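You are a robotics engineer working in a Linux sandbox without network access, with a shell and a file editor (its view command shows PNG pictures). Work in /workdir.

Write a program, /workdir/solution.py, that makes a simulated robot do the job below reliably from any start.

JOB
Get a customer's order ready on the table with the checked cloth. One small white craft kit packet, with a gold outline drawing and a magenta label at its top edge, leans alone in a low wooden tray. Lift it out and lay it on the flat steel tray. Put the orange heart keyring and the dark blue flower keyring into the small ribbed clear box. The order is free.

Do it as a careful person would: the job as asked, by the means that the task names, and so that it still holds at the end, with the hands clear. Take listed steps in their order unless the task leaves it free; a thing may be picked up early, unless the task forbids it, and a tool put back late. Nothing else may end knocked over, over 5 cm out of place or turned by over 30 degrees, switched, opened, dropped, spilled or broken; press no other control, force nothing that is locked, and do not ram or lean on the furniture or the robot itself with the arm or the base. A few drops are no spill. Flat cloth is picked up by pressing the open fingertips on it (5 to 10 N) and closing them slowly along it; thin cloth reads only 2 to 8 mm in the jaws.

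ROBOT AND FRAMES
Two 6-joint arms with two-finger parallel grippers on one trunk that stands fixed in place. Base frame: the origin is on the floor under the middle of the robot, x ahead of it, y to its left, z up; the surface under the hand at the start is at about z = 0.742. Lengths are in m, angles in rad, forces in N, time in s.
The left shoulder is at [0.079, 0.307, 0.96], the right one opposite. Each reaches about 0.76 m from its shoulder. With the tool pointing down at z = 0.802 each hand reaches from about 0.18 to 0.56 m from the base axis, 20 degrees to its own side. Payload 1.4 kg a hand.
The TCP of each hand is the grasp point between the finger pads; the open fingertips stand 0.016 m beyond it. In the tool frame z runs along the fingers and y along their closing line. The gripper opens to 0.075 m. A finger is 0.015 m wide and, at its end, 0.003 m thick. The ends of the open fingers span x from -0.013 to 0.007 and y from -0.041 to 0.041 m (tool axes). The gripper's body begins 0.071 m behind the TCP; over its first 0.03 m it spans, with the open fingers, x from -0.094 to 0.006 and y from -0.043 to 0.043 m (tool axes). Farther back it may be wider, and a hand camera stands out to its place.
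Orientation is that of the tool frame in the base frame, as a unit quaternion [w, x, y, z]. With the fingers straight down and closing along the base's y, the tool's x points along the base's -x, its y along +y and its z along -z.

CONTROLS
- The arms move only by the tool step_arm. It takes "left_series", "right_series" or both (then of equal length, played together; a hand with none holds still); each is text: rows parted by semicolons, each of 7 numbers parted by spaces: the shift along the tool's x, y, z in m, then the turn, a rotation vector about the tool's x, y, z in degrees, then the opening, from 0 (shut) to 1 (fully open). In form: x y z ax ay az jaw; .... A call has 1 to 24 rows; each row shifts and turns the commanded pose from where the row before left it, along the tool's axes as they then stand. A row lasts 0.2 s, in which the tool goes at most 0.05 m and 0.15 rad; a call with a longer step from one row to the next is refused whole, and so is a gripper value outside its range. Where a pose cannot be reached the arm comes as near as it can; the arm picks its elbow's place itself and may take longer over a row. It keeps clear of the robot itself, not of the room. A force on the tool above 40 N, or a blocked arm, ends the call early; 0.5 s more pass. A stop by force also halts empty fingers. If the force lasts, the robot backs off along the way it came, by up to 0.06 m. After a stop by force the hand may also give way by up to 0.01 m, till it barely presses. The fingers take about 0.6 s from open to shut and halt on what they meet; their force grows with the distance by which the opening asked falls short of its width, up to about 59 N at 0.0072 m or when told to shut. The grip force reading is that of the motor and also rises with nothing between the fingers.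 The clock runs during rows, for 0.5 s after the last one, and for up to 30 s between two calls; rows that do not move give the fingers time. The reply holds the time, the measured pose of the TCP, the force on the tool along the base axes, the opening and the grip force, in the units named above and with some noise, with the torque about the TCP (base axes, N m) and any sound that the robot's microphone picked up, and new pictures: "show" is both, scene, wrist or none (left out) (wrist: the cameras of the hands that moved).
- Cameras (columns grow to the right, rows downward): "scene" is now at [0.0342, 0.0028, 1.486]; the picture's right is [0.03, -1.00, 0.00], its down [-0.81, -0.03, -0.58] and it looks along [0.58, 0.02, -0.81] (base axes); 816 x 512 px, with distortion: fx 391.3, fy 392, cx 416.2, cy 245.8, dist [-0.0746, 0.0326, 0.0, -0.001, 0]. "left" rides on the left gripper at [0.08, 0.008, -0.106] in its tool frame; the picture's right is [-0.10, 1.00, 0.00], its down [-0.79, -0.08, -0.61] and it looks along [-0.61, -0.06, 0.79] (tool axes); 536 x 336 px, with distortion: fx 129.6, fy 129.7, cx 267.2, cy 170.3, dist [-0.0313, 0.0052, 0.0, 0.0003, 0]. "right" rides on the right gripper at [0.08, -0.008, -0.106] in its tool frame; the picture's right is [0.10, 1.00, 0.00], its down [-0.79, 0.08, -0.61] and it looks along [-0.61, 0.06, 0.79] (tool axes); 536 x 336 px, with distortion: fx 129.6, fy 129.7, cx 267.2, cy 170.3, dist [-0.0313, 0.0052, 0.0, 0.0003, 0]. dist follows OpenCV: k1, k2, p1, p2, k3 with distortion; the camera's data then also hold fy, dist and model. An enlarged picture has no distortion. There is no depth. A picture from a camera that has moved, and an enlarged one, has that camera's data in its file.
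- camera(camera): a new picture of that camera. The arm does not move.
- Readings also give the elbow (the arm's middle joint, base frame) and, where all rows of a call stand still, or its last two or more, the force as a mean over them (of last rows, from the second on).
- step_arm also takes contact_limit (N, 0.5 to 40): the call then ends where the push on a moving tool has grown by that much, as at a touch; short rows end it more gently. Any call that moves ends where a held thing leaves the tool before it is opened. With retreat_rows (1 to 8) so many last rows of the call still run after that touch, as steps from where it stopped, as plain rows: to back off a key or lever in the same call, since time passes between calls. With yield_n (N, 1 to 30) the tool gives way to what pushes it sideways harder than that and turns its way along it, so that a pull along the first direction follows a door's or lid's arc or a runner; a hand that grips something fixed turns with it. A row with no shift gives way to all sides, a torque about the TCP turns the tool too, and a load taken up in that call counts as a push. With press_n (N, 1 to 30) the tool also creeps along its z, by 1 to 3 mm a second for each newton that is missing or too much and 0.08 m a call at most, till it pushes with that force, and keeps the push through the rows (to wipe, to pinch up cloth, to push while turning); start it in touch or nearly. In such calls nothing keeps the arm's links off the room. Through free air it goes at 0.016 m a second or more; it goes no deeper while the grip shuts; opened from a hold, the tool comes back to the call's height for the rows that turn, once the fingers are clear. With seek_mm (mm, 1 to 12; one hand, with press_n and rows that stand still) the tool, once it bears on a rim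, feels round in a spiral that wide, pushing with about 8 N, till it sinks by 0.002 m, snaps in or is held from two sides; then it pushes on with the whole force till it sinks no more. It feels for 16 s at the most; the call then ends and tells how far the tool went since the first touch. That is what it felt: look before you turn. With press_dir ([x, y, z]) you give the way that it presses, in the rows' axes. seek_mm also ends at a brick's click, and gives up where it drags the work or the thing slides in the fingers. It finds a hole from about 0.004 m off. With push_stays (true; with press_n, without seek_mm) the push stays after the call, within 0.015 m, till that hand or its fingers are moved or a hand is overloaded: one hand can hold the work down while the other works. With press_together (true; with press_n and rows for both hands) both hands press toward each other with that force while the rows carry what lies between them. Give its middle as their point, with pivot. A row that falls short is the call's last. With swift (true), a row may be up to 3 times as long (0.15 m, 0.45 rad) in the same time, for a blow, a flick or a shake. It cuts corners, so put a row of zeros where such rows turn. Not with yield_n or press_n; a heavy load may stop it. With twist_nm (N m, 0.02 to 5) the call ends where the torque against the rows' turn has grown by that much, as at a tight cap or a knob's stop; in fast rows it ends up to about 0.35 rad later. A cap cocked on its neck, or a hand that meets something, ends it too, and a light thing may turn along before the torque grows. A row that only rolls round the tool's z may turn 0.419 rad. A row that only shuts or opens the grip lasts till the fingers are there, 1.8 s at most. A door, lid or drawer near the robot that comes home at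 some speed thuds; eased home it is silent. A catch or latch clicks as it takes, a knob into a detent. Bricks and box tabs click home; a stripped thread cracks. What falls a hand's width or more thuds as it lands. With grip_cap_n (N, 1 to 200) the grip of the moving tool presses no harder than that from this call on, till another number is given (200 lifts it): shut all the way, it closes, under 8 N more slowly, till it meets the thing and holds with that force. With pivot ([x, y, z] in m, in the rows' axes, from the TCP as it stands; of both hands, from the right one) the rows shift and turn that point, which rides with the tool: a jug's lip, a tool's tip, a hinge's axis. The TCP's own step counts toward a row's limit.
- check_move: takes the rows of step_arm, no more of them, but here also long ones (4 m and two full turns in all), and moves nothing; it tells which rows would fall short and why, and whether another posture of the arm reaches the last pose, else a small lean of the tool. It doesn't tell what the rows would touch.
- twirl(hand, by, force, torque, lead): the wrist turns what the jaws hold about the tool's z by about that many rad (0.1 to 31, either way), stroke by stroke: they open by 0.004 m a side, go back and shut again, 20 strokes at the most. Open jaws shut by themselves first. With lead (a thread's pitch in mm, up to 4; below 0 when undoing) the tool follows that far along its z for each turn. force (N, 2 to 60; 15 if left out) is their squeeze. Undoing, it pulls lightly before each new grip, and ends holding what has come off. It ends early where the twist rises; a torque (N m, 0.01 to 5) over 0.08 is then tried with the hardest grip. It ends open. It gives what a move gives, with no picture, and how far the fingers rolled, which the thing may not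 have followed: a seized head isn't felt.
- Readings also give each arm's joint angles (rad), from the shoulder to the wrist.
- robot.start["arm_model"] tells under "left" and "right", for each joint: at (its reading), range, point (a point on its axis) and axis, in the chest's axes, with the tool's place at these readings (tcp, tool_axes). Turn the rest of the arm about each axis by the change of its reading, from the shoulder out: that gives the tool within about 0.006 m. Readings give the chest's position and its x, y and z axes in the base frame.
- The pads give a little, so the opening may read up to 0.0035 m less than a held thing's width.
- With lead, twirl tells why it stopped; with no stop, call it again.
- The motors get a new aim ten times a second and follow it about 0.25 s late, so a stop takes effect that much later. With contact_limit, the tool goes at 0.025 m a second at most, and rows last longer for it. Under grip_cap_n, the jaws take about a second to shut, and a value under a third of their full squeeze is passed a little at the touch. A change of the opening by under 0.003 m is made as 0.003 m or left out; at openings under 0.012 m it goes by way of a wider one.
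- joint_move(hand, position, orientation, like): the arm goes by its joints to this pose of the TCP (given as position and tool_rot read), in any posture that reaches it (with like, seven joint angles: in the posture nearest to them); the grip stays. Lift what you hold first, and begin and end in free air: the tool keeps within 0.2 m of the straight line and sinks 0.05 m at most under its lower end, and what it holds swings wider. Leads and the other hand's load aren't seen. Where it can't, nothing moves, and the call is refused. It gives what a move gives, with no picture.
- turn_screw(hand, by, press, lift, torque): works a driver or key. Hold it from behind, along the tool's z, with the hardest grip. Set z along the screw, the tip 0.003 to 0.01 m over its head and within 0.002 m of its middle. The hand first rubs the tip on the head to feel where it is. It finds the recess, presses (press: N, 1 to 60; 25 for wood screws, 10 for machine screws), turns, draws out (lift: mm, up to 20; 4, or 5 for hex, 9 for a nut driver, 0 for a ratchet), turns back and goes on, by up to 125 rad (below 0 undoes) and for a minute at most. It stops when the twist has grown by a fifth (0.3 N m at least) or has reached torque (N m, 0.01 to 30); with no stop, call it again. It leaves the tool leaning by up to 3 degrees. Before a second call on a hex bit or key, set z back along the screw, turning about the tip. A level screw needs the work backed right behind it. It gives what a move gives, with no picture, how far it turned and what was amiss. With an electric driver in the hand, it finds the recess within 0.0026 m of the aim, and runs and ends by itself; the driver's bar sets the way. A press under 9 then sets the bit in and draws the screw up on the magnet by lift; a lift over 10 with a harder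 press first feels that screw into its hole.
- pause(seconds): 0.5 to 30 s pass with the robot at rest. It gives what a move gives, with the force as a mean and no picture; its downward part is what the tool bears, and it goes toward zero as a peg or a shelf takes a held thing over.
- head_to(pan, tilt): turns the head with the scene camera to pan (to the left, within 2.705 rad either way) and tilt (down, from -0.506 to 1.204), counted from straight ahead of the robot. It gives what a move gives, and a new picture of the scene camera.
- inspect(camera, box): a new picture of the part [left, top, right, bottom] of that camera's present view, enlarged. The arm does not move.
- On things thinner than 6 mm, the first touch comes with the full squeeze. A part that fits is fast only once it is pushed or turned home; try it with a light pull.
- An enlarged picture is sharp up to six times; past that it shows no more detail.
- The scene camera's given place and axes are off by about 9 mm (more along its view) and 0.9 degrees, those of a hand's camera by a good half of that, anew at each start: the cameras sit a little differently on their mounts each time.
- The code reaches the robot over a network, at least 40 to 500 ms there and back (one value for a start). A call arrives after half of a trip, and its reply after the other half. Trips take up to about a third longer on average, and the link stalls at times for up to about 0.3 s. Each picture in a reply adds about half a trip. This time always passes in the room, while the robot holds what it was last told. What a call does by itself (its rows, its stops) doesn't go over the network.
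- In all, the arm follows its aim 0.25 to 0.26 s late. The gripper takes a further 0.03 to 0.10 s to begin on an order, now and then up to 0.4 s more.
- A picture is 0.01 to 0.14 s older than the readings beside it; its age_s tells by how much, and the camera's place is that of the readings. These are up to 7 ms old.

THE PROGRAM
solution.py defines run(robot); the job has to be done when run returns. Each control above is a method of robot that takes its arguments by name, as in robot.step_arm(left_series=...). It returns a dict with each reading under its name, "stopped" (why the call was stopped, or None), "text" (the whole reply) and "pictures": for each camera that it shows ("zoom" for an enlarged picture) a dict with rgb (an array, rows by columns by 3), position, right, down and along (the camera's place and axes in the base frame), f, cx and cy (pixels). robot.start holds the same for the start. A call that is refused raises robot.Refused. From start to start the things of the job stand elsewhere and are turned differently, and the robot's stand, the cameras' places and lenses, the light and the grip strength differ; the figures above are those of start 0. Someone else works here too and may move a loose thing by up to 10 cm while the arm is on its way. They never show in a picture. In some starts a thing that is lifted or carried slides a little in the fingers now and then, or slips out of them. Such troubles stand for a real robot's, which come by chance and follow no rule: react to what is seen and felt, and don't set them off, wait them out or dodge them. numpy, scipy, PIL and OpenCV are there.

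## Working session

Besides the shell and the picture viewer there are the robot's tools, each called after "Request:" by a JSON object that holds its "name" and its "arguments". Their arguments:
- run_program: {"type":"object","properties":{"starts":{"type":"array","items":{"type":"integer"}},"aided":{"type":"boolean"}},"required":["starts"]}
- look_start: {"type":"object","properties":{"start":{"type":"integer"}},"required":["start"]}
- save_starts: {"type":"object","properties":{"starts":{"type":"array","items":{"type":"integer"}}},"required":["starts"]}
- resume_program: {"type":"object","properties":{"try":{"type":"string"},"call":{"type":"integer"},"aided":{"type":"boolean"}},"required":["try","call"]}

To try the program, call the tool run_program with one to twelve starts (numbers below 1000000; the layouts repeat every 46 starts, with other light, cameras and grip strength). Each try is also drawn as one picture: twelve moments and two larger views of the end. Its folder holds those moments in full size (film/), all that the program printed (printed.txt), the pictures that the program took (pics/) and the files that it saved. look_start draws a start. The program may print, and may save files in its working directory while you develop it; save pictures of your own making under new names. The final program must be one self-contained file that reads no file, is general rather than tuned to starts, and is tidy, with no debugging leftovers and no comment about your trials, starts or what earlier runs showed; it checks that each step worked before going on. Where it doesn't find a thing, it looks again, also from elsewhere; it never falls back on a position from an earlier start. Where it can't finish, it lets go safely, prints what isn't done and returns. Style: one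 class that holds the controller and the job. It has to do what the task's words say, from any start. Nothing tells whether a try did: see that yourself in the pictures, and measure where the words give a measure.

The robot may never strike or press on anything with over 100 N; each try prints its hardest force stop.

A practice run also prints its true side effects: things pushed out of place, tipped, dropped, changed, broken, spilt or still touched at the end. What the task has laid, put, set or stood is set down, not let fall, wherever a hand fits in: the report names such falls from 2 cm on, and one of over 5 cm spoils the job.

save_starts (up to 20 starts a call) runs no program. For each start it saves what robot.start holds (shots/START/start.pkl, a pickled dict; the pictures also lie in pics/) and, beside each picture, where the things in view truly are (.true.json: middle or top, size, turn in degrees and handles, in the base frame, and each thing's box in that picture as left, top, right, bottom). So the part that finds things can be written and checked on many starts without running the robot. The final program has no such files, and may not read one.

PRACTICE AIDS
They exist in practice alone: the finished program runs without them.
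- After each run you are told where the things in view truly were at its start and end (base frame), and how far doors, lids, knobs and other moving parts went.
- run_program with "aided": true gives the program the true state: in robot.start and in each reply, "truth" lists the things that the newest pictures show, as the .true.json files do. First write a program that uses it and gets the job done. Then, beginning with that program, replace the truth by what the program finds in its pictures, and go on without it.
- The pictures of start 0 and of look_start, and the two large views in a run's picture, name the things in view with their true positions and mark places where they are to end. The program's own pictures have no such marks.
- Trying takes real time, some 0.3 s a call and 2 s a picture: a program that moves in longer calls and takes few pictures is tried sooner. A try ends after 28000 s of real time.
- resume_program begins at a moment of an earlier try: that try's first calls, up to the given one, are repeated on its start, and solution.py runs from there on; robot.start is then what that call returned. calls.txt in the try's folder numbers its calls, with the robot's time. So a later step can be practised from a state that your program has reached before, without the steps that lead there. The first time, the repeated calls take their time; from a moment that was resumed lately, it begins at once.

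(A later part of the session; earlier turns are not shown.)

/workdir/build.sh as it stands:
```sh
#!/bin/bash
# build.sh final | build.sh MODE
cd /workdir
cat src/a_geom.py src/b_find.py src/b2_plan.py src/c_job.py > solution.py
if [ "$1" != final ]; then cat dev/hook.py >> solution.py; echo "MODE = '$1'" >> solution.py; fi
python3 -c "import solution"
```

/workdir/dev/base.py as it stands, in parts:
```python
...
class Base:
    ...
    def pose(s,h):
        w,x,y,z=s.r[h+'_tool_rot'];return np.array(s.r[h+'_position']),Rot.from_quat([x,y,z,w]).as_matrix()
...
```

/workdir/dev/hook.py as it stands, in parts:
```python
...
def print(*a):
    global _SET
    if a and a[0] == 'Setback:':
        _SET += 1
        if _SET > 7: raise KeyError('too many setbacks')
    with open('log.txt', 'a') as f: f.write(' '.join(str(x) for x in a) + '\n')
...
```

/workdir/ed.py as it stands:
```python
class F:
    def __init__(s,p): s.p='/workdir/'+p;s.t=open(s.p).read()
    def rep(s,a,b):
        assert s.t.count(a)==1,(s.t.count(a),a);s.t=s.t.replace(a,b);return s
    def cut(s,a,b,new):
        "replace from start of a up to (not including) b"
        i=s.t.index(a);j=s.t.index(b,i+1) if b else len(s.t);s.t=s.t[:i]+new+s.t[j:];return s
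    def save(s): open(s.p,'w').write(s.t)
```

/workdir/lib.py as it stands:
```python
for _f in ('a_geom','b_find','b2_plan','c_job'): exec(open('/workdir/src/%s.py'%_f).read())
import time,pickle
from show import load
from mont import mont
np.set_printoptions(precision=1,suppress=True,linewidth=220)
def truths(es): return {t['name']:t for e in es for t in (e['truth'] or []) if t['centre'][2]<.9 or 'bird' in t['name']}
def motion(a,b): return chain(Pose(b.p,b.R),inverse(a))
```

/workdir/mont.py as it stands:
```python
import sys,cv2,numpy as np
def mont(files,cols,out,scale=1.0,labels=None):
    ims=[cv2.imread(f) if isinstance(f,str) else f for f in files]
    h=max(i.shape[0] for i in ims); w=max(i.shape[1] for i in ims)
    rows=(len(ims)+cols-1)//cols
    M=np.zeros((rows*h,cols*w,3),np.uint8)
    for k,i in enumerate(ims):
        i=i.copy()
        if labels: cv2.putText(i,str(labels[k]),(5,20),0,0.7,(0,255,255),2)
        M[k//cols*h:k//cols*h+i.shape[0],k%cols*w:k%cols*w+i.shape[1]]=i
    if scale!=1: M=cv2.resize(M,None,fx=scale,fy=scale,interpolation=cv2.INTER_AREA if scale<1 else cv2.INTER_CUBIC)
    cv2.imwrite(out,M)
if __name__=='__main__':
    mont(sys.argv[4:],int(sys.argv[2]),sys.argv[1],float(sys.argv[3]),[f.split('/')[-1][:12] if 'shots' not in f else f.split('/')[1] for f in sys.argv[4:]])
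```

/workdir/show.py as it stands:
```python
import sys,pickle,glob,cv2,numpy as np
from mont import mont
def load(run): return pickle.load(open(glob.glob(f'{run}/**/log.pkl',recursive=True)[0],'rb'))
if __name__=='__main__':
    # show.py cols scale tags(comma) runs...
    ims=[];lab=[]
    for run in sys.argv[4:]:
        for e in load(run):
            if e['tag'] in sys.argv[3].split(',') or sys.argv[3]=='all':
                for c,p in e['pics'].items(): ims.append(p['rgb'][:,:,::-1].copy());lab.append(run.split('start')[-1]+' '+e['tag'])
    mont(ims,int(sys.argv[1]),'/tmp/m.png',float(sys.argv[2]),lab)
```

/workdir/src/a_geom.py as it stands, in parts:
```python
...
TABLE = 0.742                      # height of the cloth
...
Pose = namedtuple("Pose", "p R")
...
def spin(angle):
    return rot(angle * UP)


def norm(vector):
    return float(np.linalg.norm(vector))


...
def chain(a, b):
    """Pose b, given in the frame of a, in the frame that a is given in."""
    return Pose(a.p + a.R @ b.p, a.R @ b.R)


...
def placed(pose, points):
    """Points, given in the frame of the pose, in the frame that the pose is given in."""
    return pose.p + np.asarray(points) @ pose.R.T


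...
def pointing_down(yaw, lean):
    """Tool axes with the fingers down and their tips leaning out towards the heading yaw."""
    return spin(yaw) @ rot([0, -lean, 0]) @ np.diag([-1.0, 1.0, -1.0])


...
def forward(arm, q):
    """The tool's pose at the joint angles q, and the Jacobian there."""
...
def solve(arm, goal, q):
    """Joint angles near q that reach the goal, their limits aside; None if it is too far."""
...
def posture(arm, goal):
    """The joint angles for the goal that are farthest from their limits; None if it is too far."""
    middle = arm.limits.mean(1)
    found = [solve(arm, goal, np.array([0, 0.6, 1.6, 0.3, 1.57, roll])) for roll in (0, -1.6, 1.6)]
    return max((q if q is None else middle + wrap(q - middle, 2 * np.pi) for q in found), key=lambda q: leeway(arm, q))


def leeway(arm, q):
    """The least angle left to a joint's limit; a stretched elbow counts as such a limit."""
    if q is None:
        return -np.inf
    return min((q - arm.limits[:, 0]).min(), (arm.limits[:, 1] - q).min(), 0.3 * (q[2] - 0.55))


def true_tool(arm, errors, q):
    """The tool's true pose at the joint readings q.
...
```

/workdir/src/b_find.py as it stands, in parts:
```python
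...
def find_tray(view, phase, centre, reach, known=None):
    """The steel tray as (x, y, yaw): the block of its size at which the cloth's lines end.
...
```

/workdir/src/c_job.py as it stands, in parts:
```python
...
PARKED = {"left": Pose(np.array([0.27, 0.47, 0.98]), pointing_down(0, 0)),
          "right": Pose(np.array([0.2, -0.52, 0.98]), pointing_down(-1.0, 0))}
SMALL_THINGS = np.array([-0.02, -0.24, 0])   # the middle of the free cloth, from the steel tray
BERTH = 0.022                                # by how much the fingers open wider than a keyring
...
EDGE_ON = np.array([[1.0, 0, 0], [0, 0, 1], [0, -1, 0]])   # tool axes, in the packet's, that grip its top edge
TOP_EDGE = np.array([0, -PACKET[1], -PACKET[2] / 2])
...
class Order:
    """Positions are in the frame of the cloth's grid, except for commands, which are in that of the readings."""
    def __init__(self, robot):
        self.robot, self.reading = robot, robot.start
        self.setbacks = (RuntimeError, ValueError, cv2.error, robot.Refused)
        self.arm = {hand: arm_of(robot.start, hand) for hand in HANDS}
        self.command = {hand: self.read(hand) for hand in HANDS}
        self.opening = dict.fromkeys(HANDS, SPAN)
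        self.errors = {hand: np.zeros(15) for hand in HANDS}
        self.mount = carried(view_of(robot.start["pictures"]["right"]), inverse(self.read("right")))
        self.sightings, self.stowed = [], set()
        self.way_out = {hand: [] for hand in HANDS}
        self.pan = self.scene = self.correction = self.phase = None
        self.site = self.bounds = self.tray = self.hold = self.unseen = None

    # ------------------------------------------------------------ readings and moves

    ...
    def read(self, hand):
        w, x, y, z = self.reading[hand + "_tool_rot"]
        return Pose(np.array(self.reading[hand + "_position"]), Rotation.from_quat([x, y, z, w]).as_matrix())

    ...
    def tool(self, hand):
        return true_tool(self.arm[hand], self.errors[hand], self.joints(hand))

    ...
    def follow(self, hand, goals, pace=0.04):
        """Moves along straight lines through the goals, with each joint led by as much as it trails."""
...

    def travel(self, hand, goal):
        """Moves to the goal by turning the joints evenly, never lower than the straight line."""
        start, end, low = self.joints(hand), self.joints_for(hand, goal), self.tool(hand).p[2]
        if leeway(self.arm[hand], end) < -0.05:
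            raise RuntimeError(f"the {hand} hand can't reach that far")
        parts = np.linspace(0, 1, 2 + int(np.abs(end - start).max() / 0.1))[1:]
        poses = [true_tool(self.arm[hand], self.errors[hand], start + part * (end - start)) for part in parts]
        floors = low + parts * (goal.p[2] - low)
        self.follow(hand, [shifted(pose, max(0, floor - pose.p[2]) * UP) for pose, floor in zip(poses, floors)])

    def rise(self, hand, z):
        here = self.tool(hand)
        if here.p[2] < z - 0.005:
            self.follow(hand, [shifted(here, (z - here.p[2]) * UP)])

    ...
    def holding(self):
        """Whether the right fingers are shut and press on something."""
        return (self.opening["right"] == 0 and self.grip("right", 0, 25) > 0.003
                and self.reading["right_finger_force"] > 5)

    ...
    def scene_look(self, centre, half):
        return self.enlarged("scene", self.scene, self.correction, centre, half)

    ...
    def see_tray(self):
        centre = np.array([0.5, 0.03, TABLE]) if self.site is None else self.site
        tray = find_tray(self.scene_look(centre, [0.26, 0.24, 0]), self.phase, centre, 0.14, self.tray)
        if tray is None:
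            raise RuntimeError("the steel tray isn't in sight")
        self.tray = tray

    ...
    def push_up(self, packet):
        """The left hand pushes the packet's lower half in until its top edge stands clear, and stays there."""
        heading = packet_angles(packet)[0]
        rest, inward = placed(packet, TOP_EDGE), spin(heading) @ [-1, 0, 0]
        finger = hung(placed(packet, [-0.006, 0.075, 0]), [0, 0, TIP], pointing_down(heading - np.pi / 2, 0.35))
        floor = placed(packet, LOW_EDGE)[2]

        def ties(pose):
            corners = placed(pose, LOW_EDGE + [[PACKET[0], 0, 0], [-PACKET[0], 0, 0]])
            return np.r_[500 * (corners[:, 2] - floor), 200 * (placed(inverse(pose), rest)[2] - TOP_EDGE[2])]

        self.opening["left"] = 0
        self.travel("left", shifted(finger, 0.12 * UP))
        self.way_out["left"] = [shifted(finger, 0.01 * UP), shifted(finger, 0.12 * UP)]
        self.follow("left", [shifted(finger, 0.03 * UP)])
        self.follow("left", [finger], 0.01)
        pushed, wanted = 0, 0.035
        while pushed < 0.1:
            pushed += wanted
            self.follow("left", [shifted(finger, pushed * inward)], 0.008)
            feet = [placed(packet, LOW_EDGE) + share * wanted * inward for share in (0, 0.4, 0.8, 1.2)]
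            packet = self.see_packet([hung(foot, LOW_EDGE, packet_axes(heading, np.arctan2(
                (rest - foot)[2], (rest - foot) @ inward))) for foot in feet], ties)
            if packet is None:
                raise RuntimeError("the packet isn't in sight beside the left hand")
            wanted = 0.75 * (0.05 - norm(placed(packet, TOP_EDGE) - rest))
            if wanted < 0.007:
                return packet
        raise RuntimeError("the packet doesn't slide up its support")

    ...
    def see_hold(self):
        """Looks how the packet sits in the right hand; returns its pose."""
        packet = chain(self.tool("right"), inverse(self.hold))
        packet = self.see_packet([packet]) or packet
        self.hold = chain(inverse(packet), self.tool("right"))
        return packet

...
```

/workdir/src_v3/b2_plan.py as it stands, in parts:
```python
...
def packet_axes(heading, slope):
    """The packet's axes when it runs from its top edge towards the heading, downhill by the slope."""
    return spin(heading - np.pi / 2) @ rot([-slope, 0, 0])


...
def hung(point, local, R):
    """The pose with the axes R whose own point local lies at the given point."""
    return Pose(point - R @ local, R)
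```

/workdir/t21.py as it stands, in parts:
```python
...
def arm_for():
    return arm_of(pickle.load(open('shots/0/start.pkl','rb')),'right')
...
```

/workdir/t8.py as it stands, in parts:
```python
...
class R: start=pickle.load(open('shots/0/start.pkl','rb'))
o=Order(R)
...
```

View /workdir/runs/028_start167/film.png

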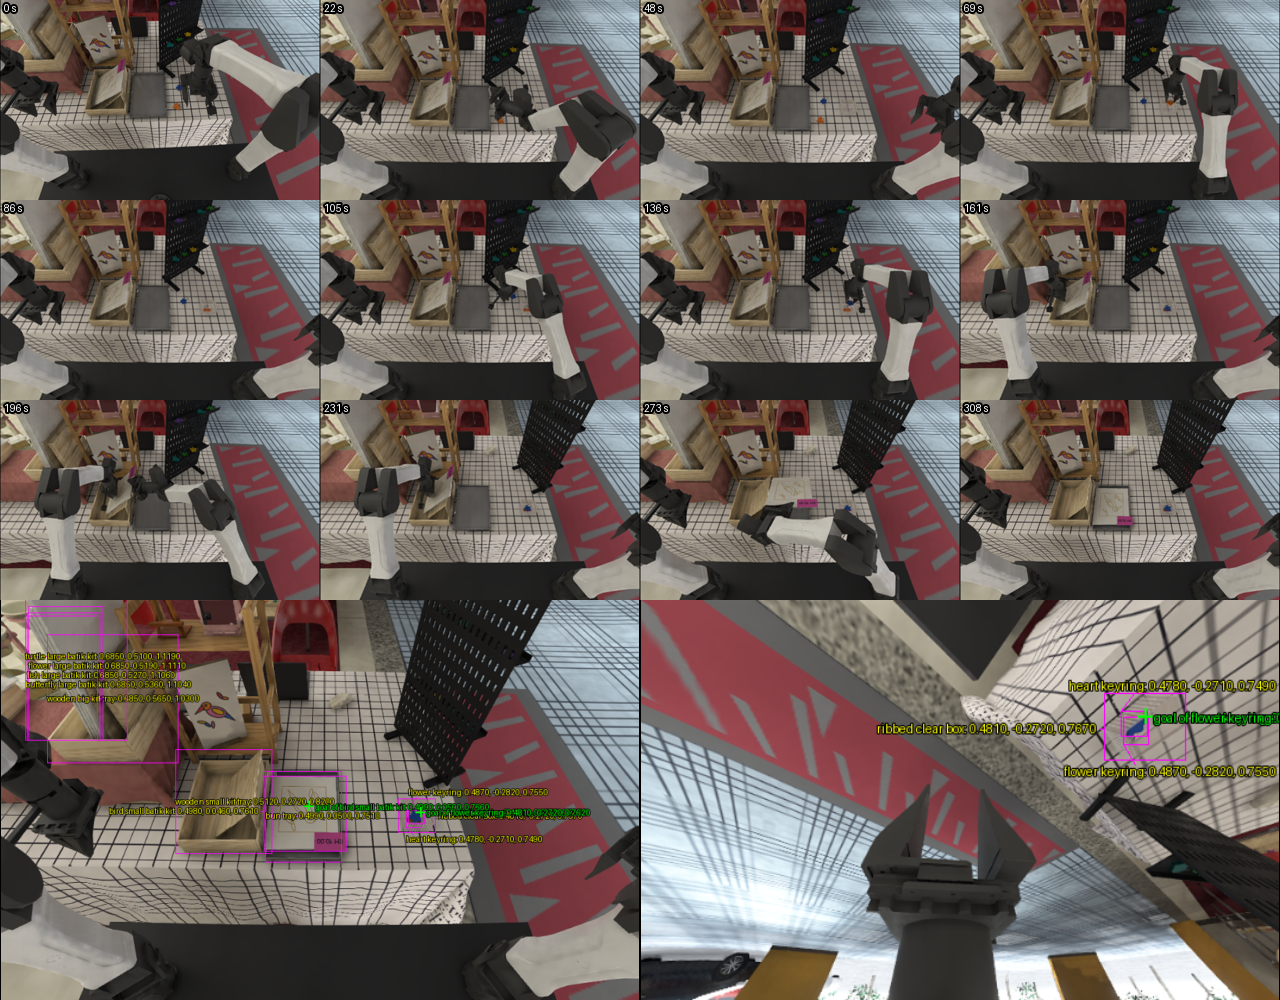

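```bash
cd /workdir && grep -v -e fit_errors runs/028_start167/log.txt | cut -c1-170 | sed -n '/push_up/,/lay_packet/p' | head -75; echo; grep -h LEEWAY runs/02[3-8]*/log.txt | awk '{print $3,$4}' | sort | uniq -c
```

```text
88 158s follow<travel<push_up l [515.  331.8 920.9] F [-3. -0. -0.] open 0.0 44N  
89 160s follow<push_up<take_packet l [515.8 330.2 830.8] F [1. 1. 4.] open 0.0 44N  
90 162s follow<push_up<take_packet l [511.3 329.5 811.1] F [-0.  0.  9.] open 0.0 45N  
91 163s follow<push_up<take_packet l [515.4 319.6 811.4] F [-3.  5. 12.] open 0.0 44N  
   find_packet [537.2 264.3 828.1] [89.6 37.9] [100.  80.]
93 167s follow<push_up<take_packet l [522.  295.5 813.6] F [-5.  7. 13.] open 0.0 44N  
   find_packet [545.  246.5 834.4] [89.7 41.6] [100.  79.]
95 170s follow<push_up<take_packet l [524.6 276.  815.5] F [-1.  7. 12.] open 0.0 45N  
   find_packet [548.2 231.  840.9] [89.8 45.7] [100.  75.]
97 177s follow<travel<take_packet r [ 487.3 -387.5  959.5] F [ 4. -2.  2.] open 66.4 0N  
98 182s follow<travel<take_packet r [465.4 -19.7 947.4] F [ 1. -0.  4.] open 66.4 0N  
99 184s follow<take_packet<serve_packet r [537.5 112.7 936. ] F [-9. -4.  2.] open 66.4 0N  
100 185s follow<settle<take_packet r [542.4 130.8 933.1] F [-6. -4.  1.] open 66.4 0N  
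101 186s follow<settle<take_packet r [543.9 132.3 933.8] F [-6. -4.  1.] open 66.4 0N  
   settled [ 0.3  1.5 -1.2] [-0.   0.4 -0.1] q [  34.   47.   91.  -28.   45. -106.]
102 188s follow<settle<take_packet r [548.4 158.5 930.3] F [-6. -4.  1.] open 66.4 0N  
103 189s follow<settle<take_packet r [549.3 159.1 925.2] F [-4. -4.  2.] open 66.4 0N  
104 190s follow<settle<take_packet r [548.3 160.5 927.8] F [ 2.  1. -4.] open 66.4 0N  
   settled [-0.6  1.2  0.3] [0.2 0.3 0. ] q [  36.   52.   84.  -27.   47. -105.]
105 196s grip<take_packet<serve_packet r [547.3 158.5 919.9] F [ 1. -1. -1.] open 31.3 21N  
106 197s grip<holding<take_packet r [547.2 158.5 919.5] F [ 0.  0. -1.] open 31.2 21N  
107 198s grip<holding<serve_packet r [547.2 158.5 919.5] F [ 2. -0. -2.] open 31.2 21N  
108 200s follow<park<lay_packet l [493.3 330.4 933.1] F [ 1. -1. -2.] open 0.0 44N  
118 223s follow<travel<push_up l [522.5 332.3 920.7] F [-10.  -0.  -1.] open 0.0 45N  
119 224s follow<push_up<take_packet l [524.9 333.7 827.1] F [-0.  0.  2.] open 0.0 44N  
120 225s follow<push_up<take_packet l [524.1 334.  811.2] F [-1.  1.  6.] open 0.0 44N  
121 227s follow<push_up<take_packet l [526.2 325.2 810.3] F [-4.  5. 10.] open 0.0 45N  
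   find_packet [546.5 269.5 827.4] [90.7 37.6] [100.  82.]
123 231s follow<push_up<take_packet l [536.7 290.5 813.3] F [-6.  6. 12.] open 0.0 45N  
   find_packet [558.2 241.5 837.7] [90.8 43.8] [100.  77.]
125 234s follow<push_up<take_packet l [535.9 274.5 811.1] F [-1.  5.  9.] open 0.0 44N  
   find_packet [557.6 224.9 845.5] [90.8 49. ] [100.  78.]
127 241s follow<travel<take_packet r [ 489.4 -389.5  968.8] F [ 2. -1.  0.] open 65.6 0N  
128 246s follow<travel<take_packet r [479.3 -22.7 953.7] F [-0. -1.  2.] open 65.6 0N  
129 248s follow<take_packet<serve_packet r [549.  111.6 949.7] F [-6. -4. -0.] open 65.6 0N  
130 250s follow<settle<take_packet r [554.4 130.5 944.6] F [-7. -5.  1.] open 65.6 0N  
   settled [-0.2  0.5  0. ] [-0.   0.2 -0.1] q [  33.   47.   87.  -24.   43. -108.]
131 251s follow<settle<take_packet r [560.5 158.2 939. ] F [-6. -5.  1.] open 65.6 0N  
132 252s follow<settle<take_packet r [559.8 160.5 936.4] F [-0. -1.  1.] open 65.6 0N  
133 253s follow<settle<take_packet r [557.4 158.4 932.3] F [ 4.  3. -1.] open 65.6 0N  
134 254s follow<settle<take_packet r [559.5 158.4 935.8] F [-3. -2. -2.] open 65.6 0N  
   settled [ 0.  -0.2 -1.1] [-0.   0.1  0.1] q [  35.   53.   80.  -23.   45. -107.]
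135 257s grip<take_packet<serve_packet r [560.7 155.2 932.1] F [2. 2. 0.] open 23.9 23N  
136 258s grip<holding<take_packet r [561. 155. 932.] F [ 2.  1. -0.] open 23.9 22N  
137 259s grip<holding<serve_packet r [561. 155. 932.] F [2. 1. 1.] open 23.9 22N  
138 262s follow<park<lay_packet l [500.8 331.4 926.4] F [-0. -0. -3.] open 0.0 44N  

     12 right lay_packet<serve_packet<attempt
      1 right take_packet<serve_packet<attempt
     23 right travel<see_small_things<stow
```

```bash
cd /workdir && grep -v -e fit_errors runs/028_start167/log.txt | cut -c1-170 | sed -n '/^108 /,/^118 /p'; grep -v -e fit_errors runs/028_start167/log.txt | cut -c1-170 | sed -n '/^138 /,/^146 /p';  grep -B3 -A1 LEEWAY runs/02[3-58]*/log.txt | grep LEEWAY | cut -c1-150; echo; grep -h "grip<take_packet" runs/02[1-8]*/log.txt | grep -o "open [0-9.]*" | awk '{printf "%d\n",$2}' | sort -n | uniq -c | paste -sd' '; ls runs/028_start167/pics | paste -sd' ' | cut -c1-10
```

```text
108 200s follow<park<lay_packet l [493.3 330.4 933.1] F [ 1. -1. -2.] open 0.0 44N  
109 204s follow<travel<park l [269.9 468.  982.8] F [6. 2. 1.] open 0.0 44N  
   find_packet [545.  272.1 825.9] [90.4 37.1] [100.  76.]
   LEEWAY -0.02 right lay_packet<serve_packet<attempt [ 46.  36. 130. -89.  80. -85.]
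   LEEWAY -0.05 right lay_packet<serve_packet<attempt [ 51.  35. 134. -91.  90. -87.]
   LEEWAY -0.06 right lay_packet<serve_packet<attempt [ 55.  34. 135. -91. 100. -89.]
   LEEWAY -0.06 right lay_packet<serve_packet<attempt [ 59.  34. 135. -92. 110. -91.]
   LEEWAY -0.07 right lay_packet<serve_packet<attempt [ 63.  34. 135. -92. 120. -93.]
   LEEWAY -0.08 right lay_packet<serve_packet<attempt [ 67.  34. 134. -93. 129. -96.]
   LEEWAY -0.10 right lay_packet<serve_packet<attempt [ 70.  35. 132. -94. 138. -99.]
   LEEWAY -0.07 right lay_packet<serve_packet<attempt [  72.   36.  128.  -92.  146. -101.]
   LEEWAY -0.05 right lay_packet<serve_packet<attempt [  73.   38.  125.  -91.  153. -103.]
   LEEWAY -0.05 right lay_packet<serve_packet<attempt [  73.   39.  121.  -91.  159. -106.]
   LEEWAY -0.09 right lay_packet<serve_packet<attempt [  74.   42.  116.  -93.  165. -111.]
   LEEWAY -0.28 right lay_packet<serve_packet<attempt [  74.   47.  109. -104.  171. -125.]
Setback: the right hand can't reach that far
111 206s grip<holding<serve_packet r [547.4 161.5 928.5] F [ 1.  1. -2.] open 0.0 45N  
112 207s grip<find_free_packet<serve_packet r [548.7 163.5 938.1] F [ 1.  1. -2.] open 54.6 0N  
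113 213s follow<travel<park r [ 484.2 -460.   963.7] F [ 8. -4.  2.] open 54.6 0N  
114 216s follow<travel<park r [ 198.4 -516.6  981.9] F [ 2. -1. -0.] open 54.6 0N  
   find_tray [502.  53.   0.]
   find_packet [543.5 271.8 828.4] [90.6 37.2] [96. 95.]
   find_packet [544.5 272.2 826.7] [90.5 37.1] [100.  95.]
118 223s follow<travel<push_up l [522.5 332.3 920.7] F [-10.  -0.  -1.] open 0.0 45N  
138 262s follow<park<lay_packet l [500.8 331.4 926.4] F [-0. -0. -3.] open 0.0 44N  
139 265s follow<travel<park l [270.4 468.3 979.1] F [4. 2. 2.] open 0.0 45N  
   find_packet [551.3 257.5 894.4] [94.7 16.7] [100.  99.]
141 271s follow<lay_packet<serve_packet r [378.3  54.  977. ] F [-1. -9.  0.] open 5.6 21N  
142 273s follow<lay_packet<serve_packet r [372.4  37.8 975.3] F [-1. -2. -0.] open 5.6 21N  
143 275s follow<settle<lay_packet r [413.5  46.1 930.1] F [-4. -9.  1.] open 5.6 20N  
   settled [-0.1  2.2 -0.5] [0.3 0.4 0.3] q [ 63.  45.  79.  31. 152. -33.]
   find_packet [504.4  50.8 887. ] [ 0.6 24.7] [77. 94.]
145 277s follow<settle<lay_packet r [416.9  42.2 877.1] F [-1. -1.  2.] open 5.6 21N  
   settled [-1.9 -0.  -2.5] [-0.3  0.5  0.4] q [ 63.  50.  82.  23. 151. -33.]
   find_packet [508.1  44.7 832.8] [ 0.1 25.6] [75. 95.]
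147 279s follow<settle<lay_packet r [419.4  43.2 862. ] F [-1.  1.  1.] open 5.6 21N  
148 280s follow<settle<lay_packet r [417.2  43.3 858.5] F [-1. -2.  1.] open 5.6 21N  
   settled [-0.6 -0.3 -1. ] [ 0.4 -0.2 -0.2] q [ 63.  53.  83.  20. 152. -32.]
149 282s follow<lay_packet<serve_packet r [405.2  42.6 867.6] F [ 2.  5. -1.] open 19.6 0N  
150 284s follow<lay_packet<serve_packet r [408.5  44.7 877.6] F [-0.  3. -2.] open 34.7 0N  
151 285s follow<lay_packet<serve_packet r [411.5  44.6 886.6] F [ 1. -0. -2.] open 49.7 0N  
152 289s follow<lay_packet<serve_packet r [394.8  42.8 789. ] F [0. 1. 1.] open 49.7 0N  
153 291s follow<lay_packet<serve_packet r [372.4  41.7 789.7] F [ 2. -2. -1.] open 49.4 0N  
154 292s follow<rise<park r [371.3  38.9 870.5] F [ 1.  1. -3.] open 49.7 0N  
155 298s follow<travel<park r [ 197.5 -519.5  983.7] F [ 0. -1.  0.] open 49.7 0N  
   find_tray [502.  53.   0.]
   find_packet [496.2  47.5 766.8] [0.7 1.2] [69. 96.]
   find_packet [496.2  47.4 766.5] [0.6 1.3] [73. 99.]
   find_box [ 486.  -270.    -1.7]
   find_charm None
   find_charm flower[ 490.4 -277.   318. ]
   find_box [ 486.  -270.    -1.1]
   find_charm None
   find_charm flower[ 490.3 -277.   321. ]
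   find_tray [502.  53.   0.]
   find_packet [496.1  47.5 766.8] [0.7 1.3] [71. 95.]
   find_packet [496.4  47.4 766.1] [0.6 1.3] [73. 99.]
   NOTE end [498.  46. 761.] 91.0 2
runs/025_start148/log.txt:   LEEWAY -0.01 right take_packet<serve_packet<attempt [  25.   45.   89.  -19.   38. -119.]
runs/028_start167/log.txt:   LEEWAY -0.02 right lay_packet<serve_packet<attempt [ 46.  36. 130. -89.  80. -85.]
runs/028_start167/log.txt:   LEEWAY -0.05 right lay_packet<serve_packet<attempt [ 51.  35. 134. -91.  90. -87.]
runs/028_start167/log.txt:   LEEWAY -0.06 right lay_packet<serve_packet<attempt [ 55.  34. 135. -91. 100. -89.]
runs/028_start167/log.txt:   LEEWAY -0.06 right lay_packet<serve_packet<attempt [ 59.  34. 135. -92. 110. -91.]
runs/028_start167/log.txt:   LEEWAY -0.07 right lay_packet<serve_packet<attempt [ 63.  34. 135. -92. 120. -93.]
runs/028_start167/log.txt:   LEEWAY -0.08 right lay_packet<serve_packet<attempt [ 67.  34. 134. -93. 129. -96.]
runs/028_start167/log.txt:   LEEWAY -0.10 right lay_packet<serve_packet<attempt [ 70.  35. 132. -94. 138. -99.]
runs/028_start167/log.txt:   LEEWAY -0.07 right lay_packet<serve_packet<attempt [  72.   36.  128.  -92.  146. -101.]
runs/028_start167/log.txt:   LEEWAY -0.05 right lay_packet<serve_packet<attempt [  73.   38.  125.  -91.  153. -103.]
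runs/028_start167/log.txt:   LEEWAY -0.05 right lay_packet<serve_packet<attempt [  73.   39.  121.  -91.  159. -106.]
runs/028_start167/log.txt:   LEEWAY -0.09 right lay_packet<serve_packet<attempt [  74.   42.  116.  -93.  165. -111.]
runs/028_start167/log.txt:   LEEWAY -0.28 right lay_packet<serve_packet<attempt [  74.   47.  109. -104.  171. -125.]

      3 19      19 20      16 21      18 22       9 23       2 24       1 25       1 30       1 31
000_left.j
```

```bash
cd /workdir && cat > t31.py <<'E'
import re,glob
from t21 import *
num=lambda s:[float(x) for x in re.findall(r'-?\d+\.?\d*',s)]
rows=[]
for f in sorted(glob.glob('runs/02[1-8]*/log.txt')):
    L=open(f).read().split('\n'); P=[];first=None;z=None
    for i,l in enumerate(L):
        if 'find_packet [' in l:
            v=num(l); R=packet_axes(*np.radians(v[3:5])); P.append(placed(Pose(np.array(v[:3])/1e3-R@[.009,0,-.0035],R),TOP_EDGE)); sl=v[4]
        if 'travel<push_up' in l: first=P[-1]; n=len(P)
        if 'settle<take_packet' in l: z=num(l.split('[')[1])
        if 'grip<take_packet' in l:
            g=num(l.split('[')[1]); rows.append((1e3*norm(P[-1]-first),1e3*(P[-1]-first)[1],sl,len(P)-n,float(re.search(r'open (\S+)',l)[1]),g[2]-z[2],f[5:-8]))
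rows.sort()
for r in rows[:14]+rows[-5:]+[r for r in rows if r[4]>24]: print('%.1f dy %.1f slope %.1f pushes %d open %.1f dz %.1f %s'%r)
X=np.array([r[:6] for r in rows]); print(len(X),np.percentile(X,[0,25,50,75,100],axis=0))
arm=arm_for()
def arc(a,b):
    qa,qb=posture(arm,a),posture(arm,b); return max(forward(arm,qa+t*(qb-qa))[0].p[0] for t in np.linspace(0,1,30))
for sx,sy in ((.45,0),(.5,.05),(.55,0),(.55,.1)):
    axes=packet_axes(np.pi/2,np.radians(15)); goal=chain(hung(np.array([sx+.038,sy+.092,.935]),TOP_EDGE,axes),Pose(TOP_EDGE + [0.01, 0.018, 0], spin(np.radians(-10)) @ EDGE_ON))
    far=Pose(goal.p + [-0.08, -0.18, 0.02], spin(-0.6) @ goal.R); site=np.array([sx,sy,TABLE])
    print(sx,sy,'max x from site: grasp %.0f far %.0f cal %.0f charm %.0f'%tuple(1e3*(arc(a,PARKED['right'])-sx) for a in (goal,far,Pose(site+(-0.06, -0.07, 0.16), packet_axes(0.1, 0.5) @ EDGE_ON),Pose(site+(.04,-.14,.13),pointing_down(0,.4)))))
E
python3 t31.py; python3 - <<'E'
from lib import *
es=load('runs/028_start167'); mont([e['pics']['zoom']['rgb'][:,:,::-1].copy() for e in es if e['n'] in (96,110,140)],3,'/tmp/m.png',.6)
E
```

```text
40.9 dy -24.9 slope 45.7 pushes 3 open 31.3 dz -7.9 028_start167
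41.6 dy -25.3 slope 46.0 pushes 3 open 30.2 dz -11.4 024_start125
42.5 dy -26.3 slope 46.5 pushes 4 open 23.8 dz -5.9 028_start162
45.4 dy -28.2 slope 48.0 pushes 2 open 21.3 dz -7.9 022_start92
46.0 dy -28.6 slope 48.3 pushes 2 open 20.6 dz -7.9 025_start143
46.8 dy -28.4 slope 48.1 pushes 4 open 25.5 dz -6.4 021_start70
47.8 dy -29.3 slope 48.9 pushes 2 open 21.1 dz -7.6 023_start108
47.9 dy -29.4 slope 48.8 pushes 2 open 20.7 dz -11.1 028_start160
47.9 dy -29.6 slope 48.9 pushes 2 open 20.7 dz -7.0 022_start97
47.9 dy -29.4 slope 49.0 pushes 2 open 21.3 dz -9.8 025_start146
48.0 dy -29.4 slope 49.0 pushes 2 open 20.2 dz -8.2 025_start126
48.0 dy -29.7 slope 49.0 pushes 2 open 21.0 dz -7.3 022_start100
48.1 dy -29.5 slope 49.0 pushes 2 open 19.3 dz -6.6 028_start165
48.1 dy -28.6 slope 48.3 pushes 4 open 24.5 dz -5.4 025_start140
50.1 dy -29.8 slope 49.0 pushes 2 open 22.7 dz -7.2 021_start99
50.1 dy -30.0 slope 49.0 pushes 4 open 21.8 dz -10.2 028_start169
50.1 dy -30.9 slope 49.0 pushes 2 open 22.6 dz -6.7 023_start107
50.1 dy -30.6 slope 48.9 pushes 3 open 24.1 dz -5.3 021_start116
53.3 dy -37.1 slope 49.0 pushes 2 open 23.3 dz -6.7 021_start75
40.9 dy -24.9 slope 45.7 pushes 3 open 31.3 dz -7.9 028_start167
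41.6 dy -25.3 slope 46.0 pushes 3 open 30.2 dz -11.4 024_start125
46.8 dy -28.4 slope 48.1 pushes 4 open 25.5 dz -6.4 021_start70
48.1 dy -28.6 slope 48.3 pushes 4 open 24.5 dz -5.4 025_start140
50.1 dy -30.6 slope 48.9 pushes 3 open 24.1 dz -5.3 021_start116
70 [[ 40.9 -37.1  45.7   2.   19.3 -11.4]
 [ 48.2 -29.8  48.9   2.   20.7  -9.2]
 [ 48.5 -29.6  49.    2.   21.7  -8. ]
 [ 49.1 -29.5  49.    2.   22.7  -7. ]
 [ 53.3 -24.9  49.1   4.   31.3  -3.7]]
0.45 0 max x from site: grasp 146 far 37 cal 2 charm 41
0.5 0.05 max x from site: grasp 145 far 33 cal 0 charm 43
0.55 0 max x from site: grasp 114 far 5 cal -28 charm 40Traceback (most recent call last):
  File "/workdir/t31.py", line 23, in <module>
    print(sx,sy,'max x from site: grasp %.0f far %.0f cal %.0f charm %.0f'%tuple(1e3*(arc(a,PARKED['right'])-sx) for a in (goal,far,Pose(site+(-0.06, -0.07, 0.16), packet_axes(0.1, 0.5) @ EDGE_ON),Pose(site+(.04,-.14,.13),pointing_down(0,.4)))))
                                                                           ~~~~~^^^^^^^^^^^^^^^^^^^^^^^^^^^^^^^^^^^^^^^^^^^^^^^^^^^^^^^^^^^^^^^^^^^^^^^^^^^^^^^^^^^^^^^^^^^^^^^^^^^^^^^^^^^^^^^^^^^^^^^^^^^^^^^^^^^^^^^^^^^^^^^^^^^^^^^^^^^^^^^^^^^^
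  File "/workdir/t31.py", line 23, in <genexpr>
    print(sx,sy,'max x from site: grasp %.0f far %.0f cal %.0f charm %.0f'%tuple(1e3*(arc(a,PARKED['right'])-sx) for a in (goal,far,Pose(site+(-0.06, -0.07, 0.16), packet_axes(0.1, 0.5) @ EDGE_ON),Pose(site+(.04,-.14,.13),pointing_down(0,.4)))))
                                                                                      ~~~^^^^^^^^^^^^^^^^^^^
  File "/workdir/t31.py", line 19, in arc
    qa,qb=posture(arm,a),posture(arm,b); return max(forward(arm,qa+t*(qb-qa))[0].p[0] for t in np.linspace(0,1,30))
                                                ~~~^^^^^^^^^^^^^^^^^^^^^^^^^^^^^^^^^^^^^^^^^^^^^^^^^^^^^^^^^^^^^^^^
  File "/workdir/t31.py", line 19, in <genexpr>
    qa,qb=posture(arm,a),posture(arm,b); return max(forward(arm,qa+t*(qb-qa))[0].p[0] for t in np.linspace(0,1,30))
                                                                      ~~^~~
TypeError: unsupported operand type(s) for -: 'float' and 'NoneType'
```

View /tmp/m.png

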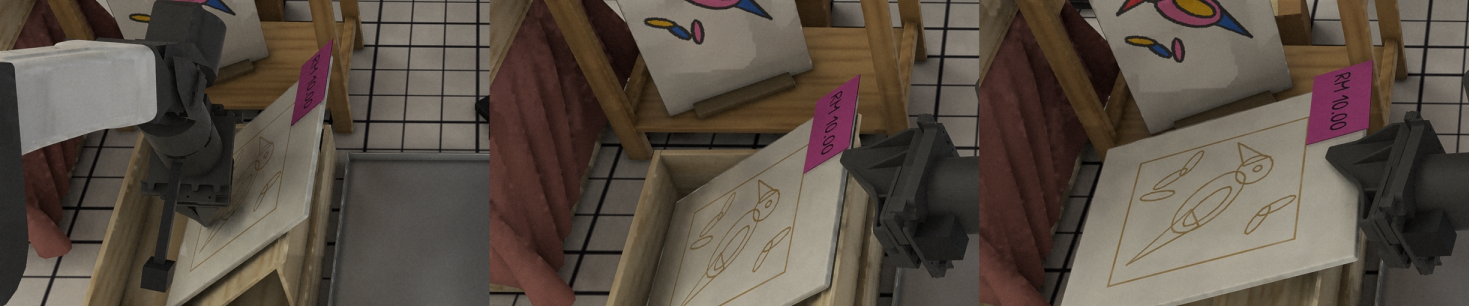

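```bash
cd /workdir && python3 - <<'E'
from ed import F
F('src/c_job.py').cut('''    def travel(self, hand, goal):''','''    def rise(self''','''    def travel(self, hand, goal):
        """Moves to the goal by turning the joints evenly, never under the straight line or out to the stands."""
        start, end, here = self.joints(hand), self.joints_for(hand, goal), self.tool(hand).p
        if leeway(self.arm[hand], end) < -0.05:
            raise RuntimeError(f"the {hand} hand can't reach that far")
        farthest, poses = max(here[0], goal.p[0], self.site[0] + 0.04), []
        for part in np.linspace(0, 1, 2 + int(np.abs(end - start).max() / 0.1))[1:]:
            (x, y, z), R = true_tool(self.arm[hand], self.errors[hand], start + part * (end - start))
            poses.append(Pose(np.array([min(x, farthest), y, max(z, here[2] + part * (goal.p[2] - here[2]))]), R))
        self.follow(hand, poses)

''').rep('''        self.site = self.bounds = self.tray = self.hold = self.unseen = None
''','''        self.bounds = self.tray = self.hold = self.unseen = None
        self.site = AHEAD
''').rep('''SMALL_THINGS = np.array([-0.02, -0.24, 0]) ''','''AHEAD = np.array([0.5, 0.03, TABLE])         # the middle of the area that is searched for the steel tray
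SMALL_THINGS = np.array([-0.02, -0.24, 0]) ''').rep('''        centre = np.array([0.5, 0.03, TABLE]) if self.site is None else self.site
        tray = find_tray(self.scene_look(centre, [0.26, 0.24, 0]), self.phase, centre, 0.14, self.tray)
''','''        tray = find_tray(self.scene_look(self.site, [0.26, 0.24, 0]), self.phase, self.site, 0.14, self.tray)
''').rep('''        while pushed < 0.1:''','''        while pushed < 0.11:''').rep('''            wanted = 0.75 * (0.05 - norm(placed(packet, TOP_EDGE) - rest))
            if wanted < 0.007:
                return packet
''','''            clear = norm(placed(packet, TOP_EDGE) - rest)
            if clear > 0.045:
                return packet
            wanted = max(0.75 * (0.05 - clear), 0.008)
''').rep('''        """Looks how the packet sits in the right hand; returns its pose."""
''','''        """Feels and looks how the packet sits in the right hand; returns its pose."""
        if not self.holding():
            raise RuntimeError("the packet has slid out of the fingers")
''').save()
E
cat > t32.py <<'E'
from t21 import *
class Fake(Order):
    def __init__(s,site,pose):
        s.arm={'right':arm_for()}; s.errors={'right':np.zeros(15)}; s.site=site; s.q=posture(s.arm['right'],pose); s.command={'right':pose}
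    def joints(s,h): return s.q
    def play(s,h,poses): s.out=(min(leeway(s.arm[h],solve(s.arm[h],p,s.q)) for p in poses[:1]),max(p.p[0] for p in poses)-s.site[0])
    def joints_for(s,h,g,near=None):
        q=Order.joints_for(s,h,g,near); s.low=min(getattr(s,'low',9),leeway(s.arm[h],q)); return q
hold=Pose(TOP_EDGE + [0.01, 0.018, 0], spin(np.radians(-10)) @ EDGE_ON)
for sx in (.45,.5,.55):
  for sy in (0,.05,.1):
    site=np.array([sx,sy,TABLE]); o=[]
    goal=chain(hung(site+[.038,.088,.2],TOP_EDGE,packet_axes(np.pi/2,np.radians(15))),hold)
    way = [((0.015, 0.2, 0.218), 90, 10), ((-0.015, 0.15, 0.218), 60, 10), ((-0.03, 0.08, 0.213), 30, 12),((-0.025, -0.005, 0.198), 0, 18)]
    for p in [goal]+[chain(Pose(site + at, packet_axes(*np.radians(a))), hold) for at,*a in way]:
        f=Fake(site,p)
        try: f.travel('right',PARKED['right']); o.append('%.2f/%3.0f'%(f.low,1e3*f.out[1]))
        except Exception as e: o.append(repr(e)[:30])
    print(sx,sy,o)
E
python3 t32.py; ./build.sh kp
```

```text
0.45 0 ['0.21/ 50', '0.21/ 41', '0.21/ 41', '0.21/ 31', '0.21/-28']
0.45 0.05 ['0.21/ 50', '0.21/ 41', '0.21/ 42', '0.21/ 41', '0.21/-11']
0.45 0.1 ['0.21/ 49', '0.21/ 41', '0.21/ 41', '0.21/ 41', '0.20/  9']
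0.5 0 ['0.21/ 50', '0.21/ 41', '0.21/ 41', '0.21/  4', '0.21/-39']
0.5 0.05 ['0.21/ 50', '0.21/ 41', '0.21/ 41', '0.21/ 24', '0.21/-22']
0.5 0.1 ['0.21/ 50', '0.21/ 41', '0.21/ 41', '0.21/ 41', '0.21/ -5']
0.55 0 ['0.19/ 49', '0.21/ 41', '0.21/ 24', '0.21/-20', '0.21/-53']
0.55 0.05 ['0.21/ 50', '0.21/ 41', '0.21/ 41', '0.21/ -1', '0.21/-36']
0.55 0.1 ['0.14/ 50', '0.20/ 41', '0.21/ 41', '0.21/ 20', '0.21/-20']
```

```bash
cd /workdir && cat build.sh && wc -l src/*.py solution.py && ls runs | tail -5
```

```text
#!/bin/bash
# build.sh final | build.sh MODE
cd /workdir
cat src/a_geom.py src/b_find.py src/b2_plan.py src/c_job.py > solution.py
if [ "$1" != final ]; then cat dev/hook.py >> solution.py; echo "MODE = '$1'" >> solution.py; fi
python3 -c "import solution"
   318 src/a_geom.py
    85 src/b2_plan.py
   265 src/b_find.py
   583 src/c_job.py
  1327 solution.py
  2578 total
028_start165
028_start166
028_start167
028_start168
028_start169
```

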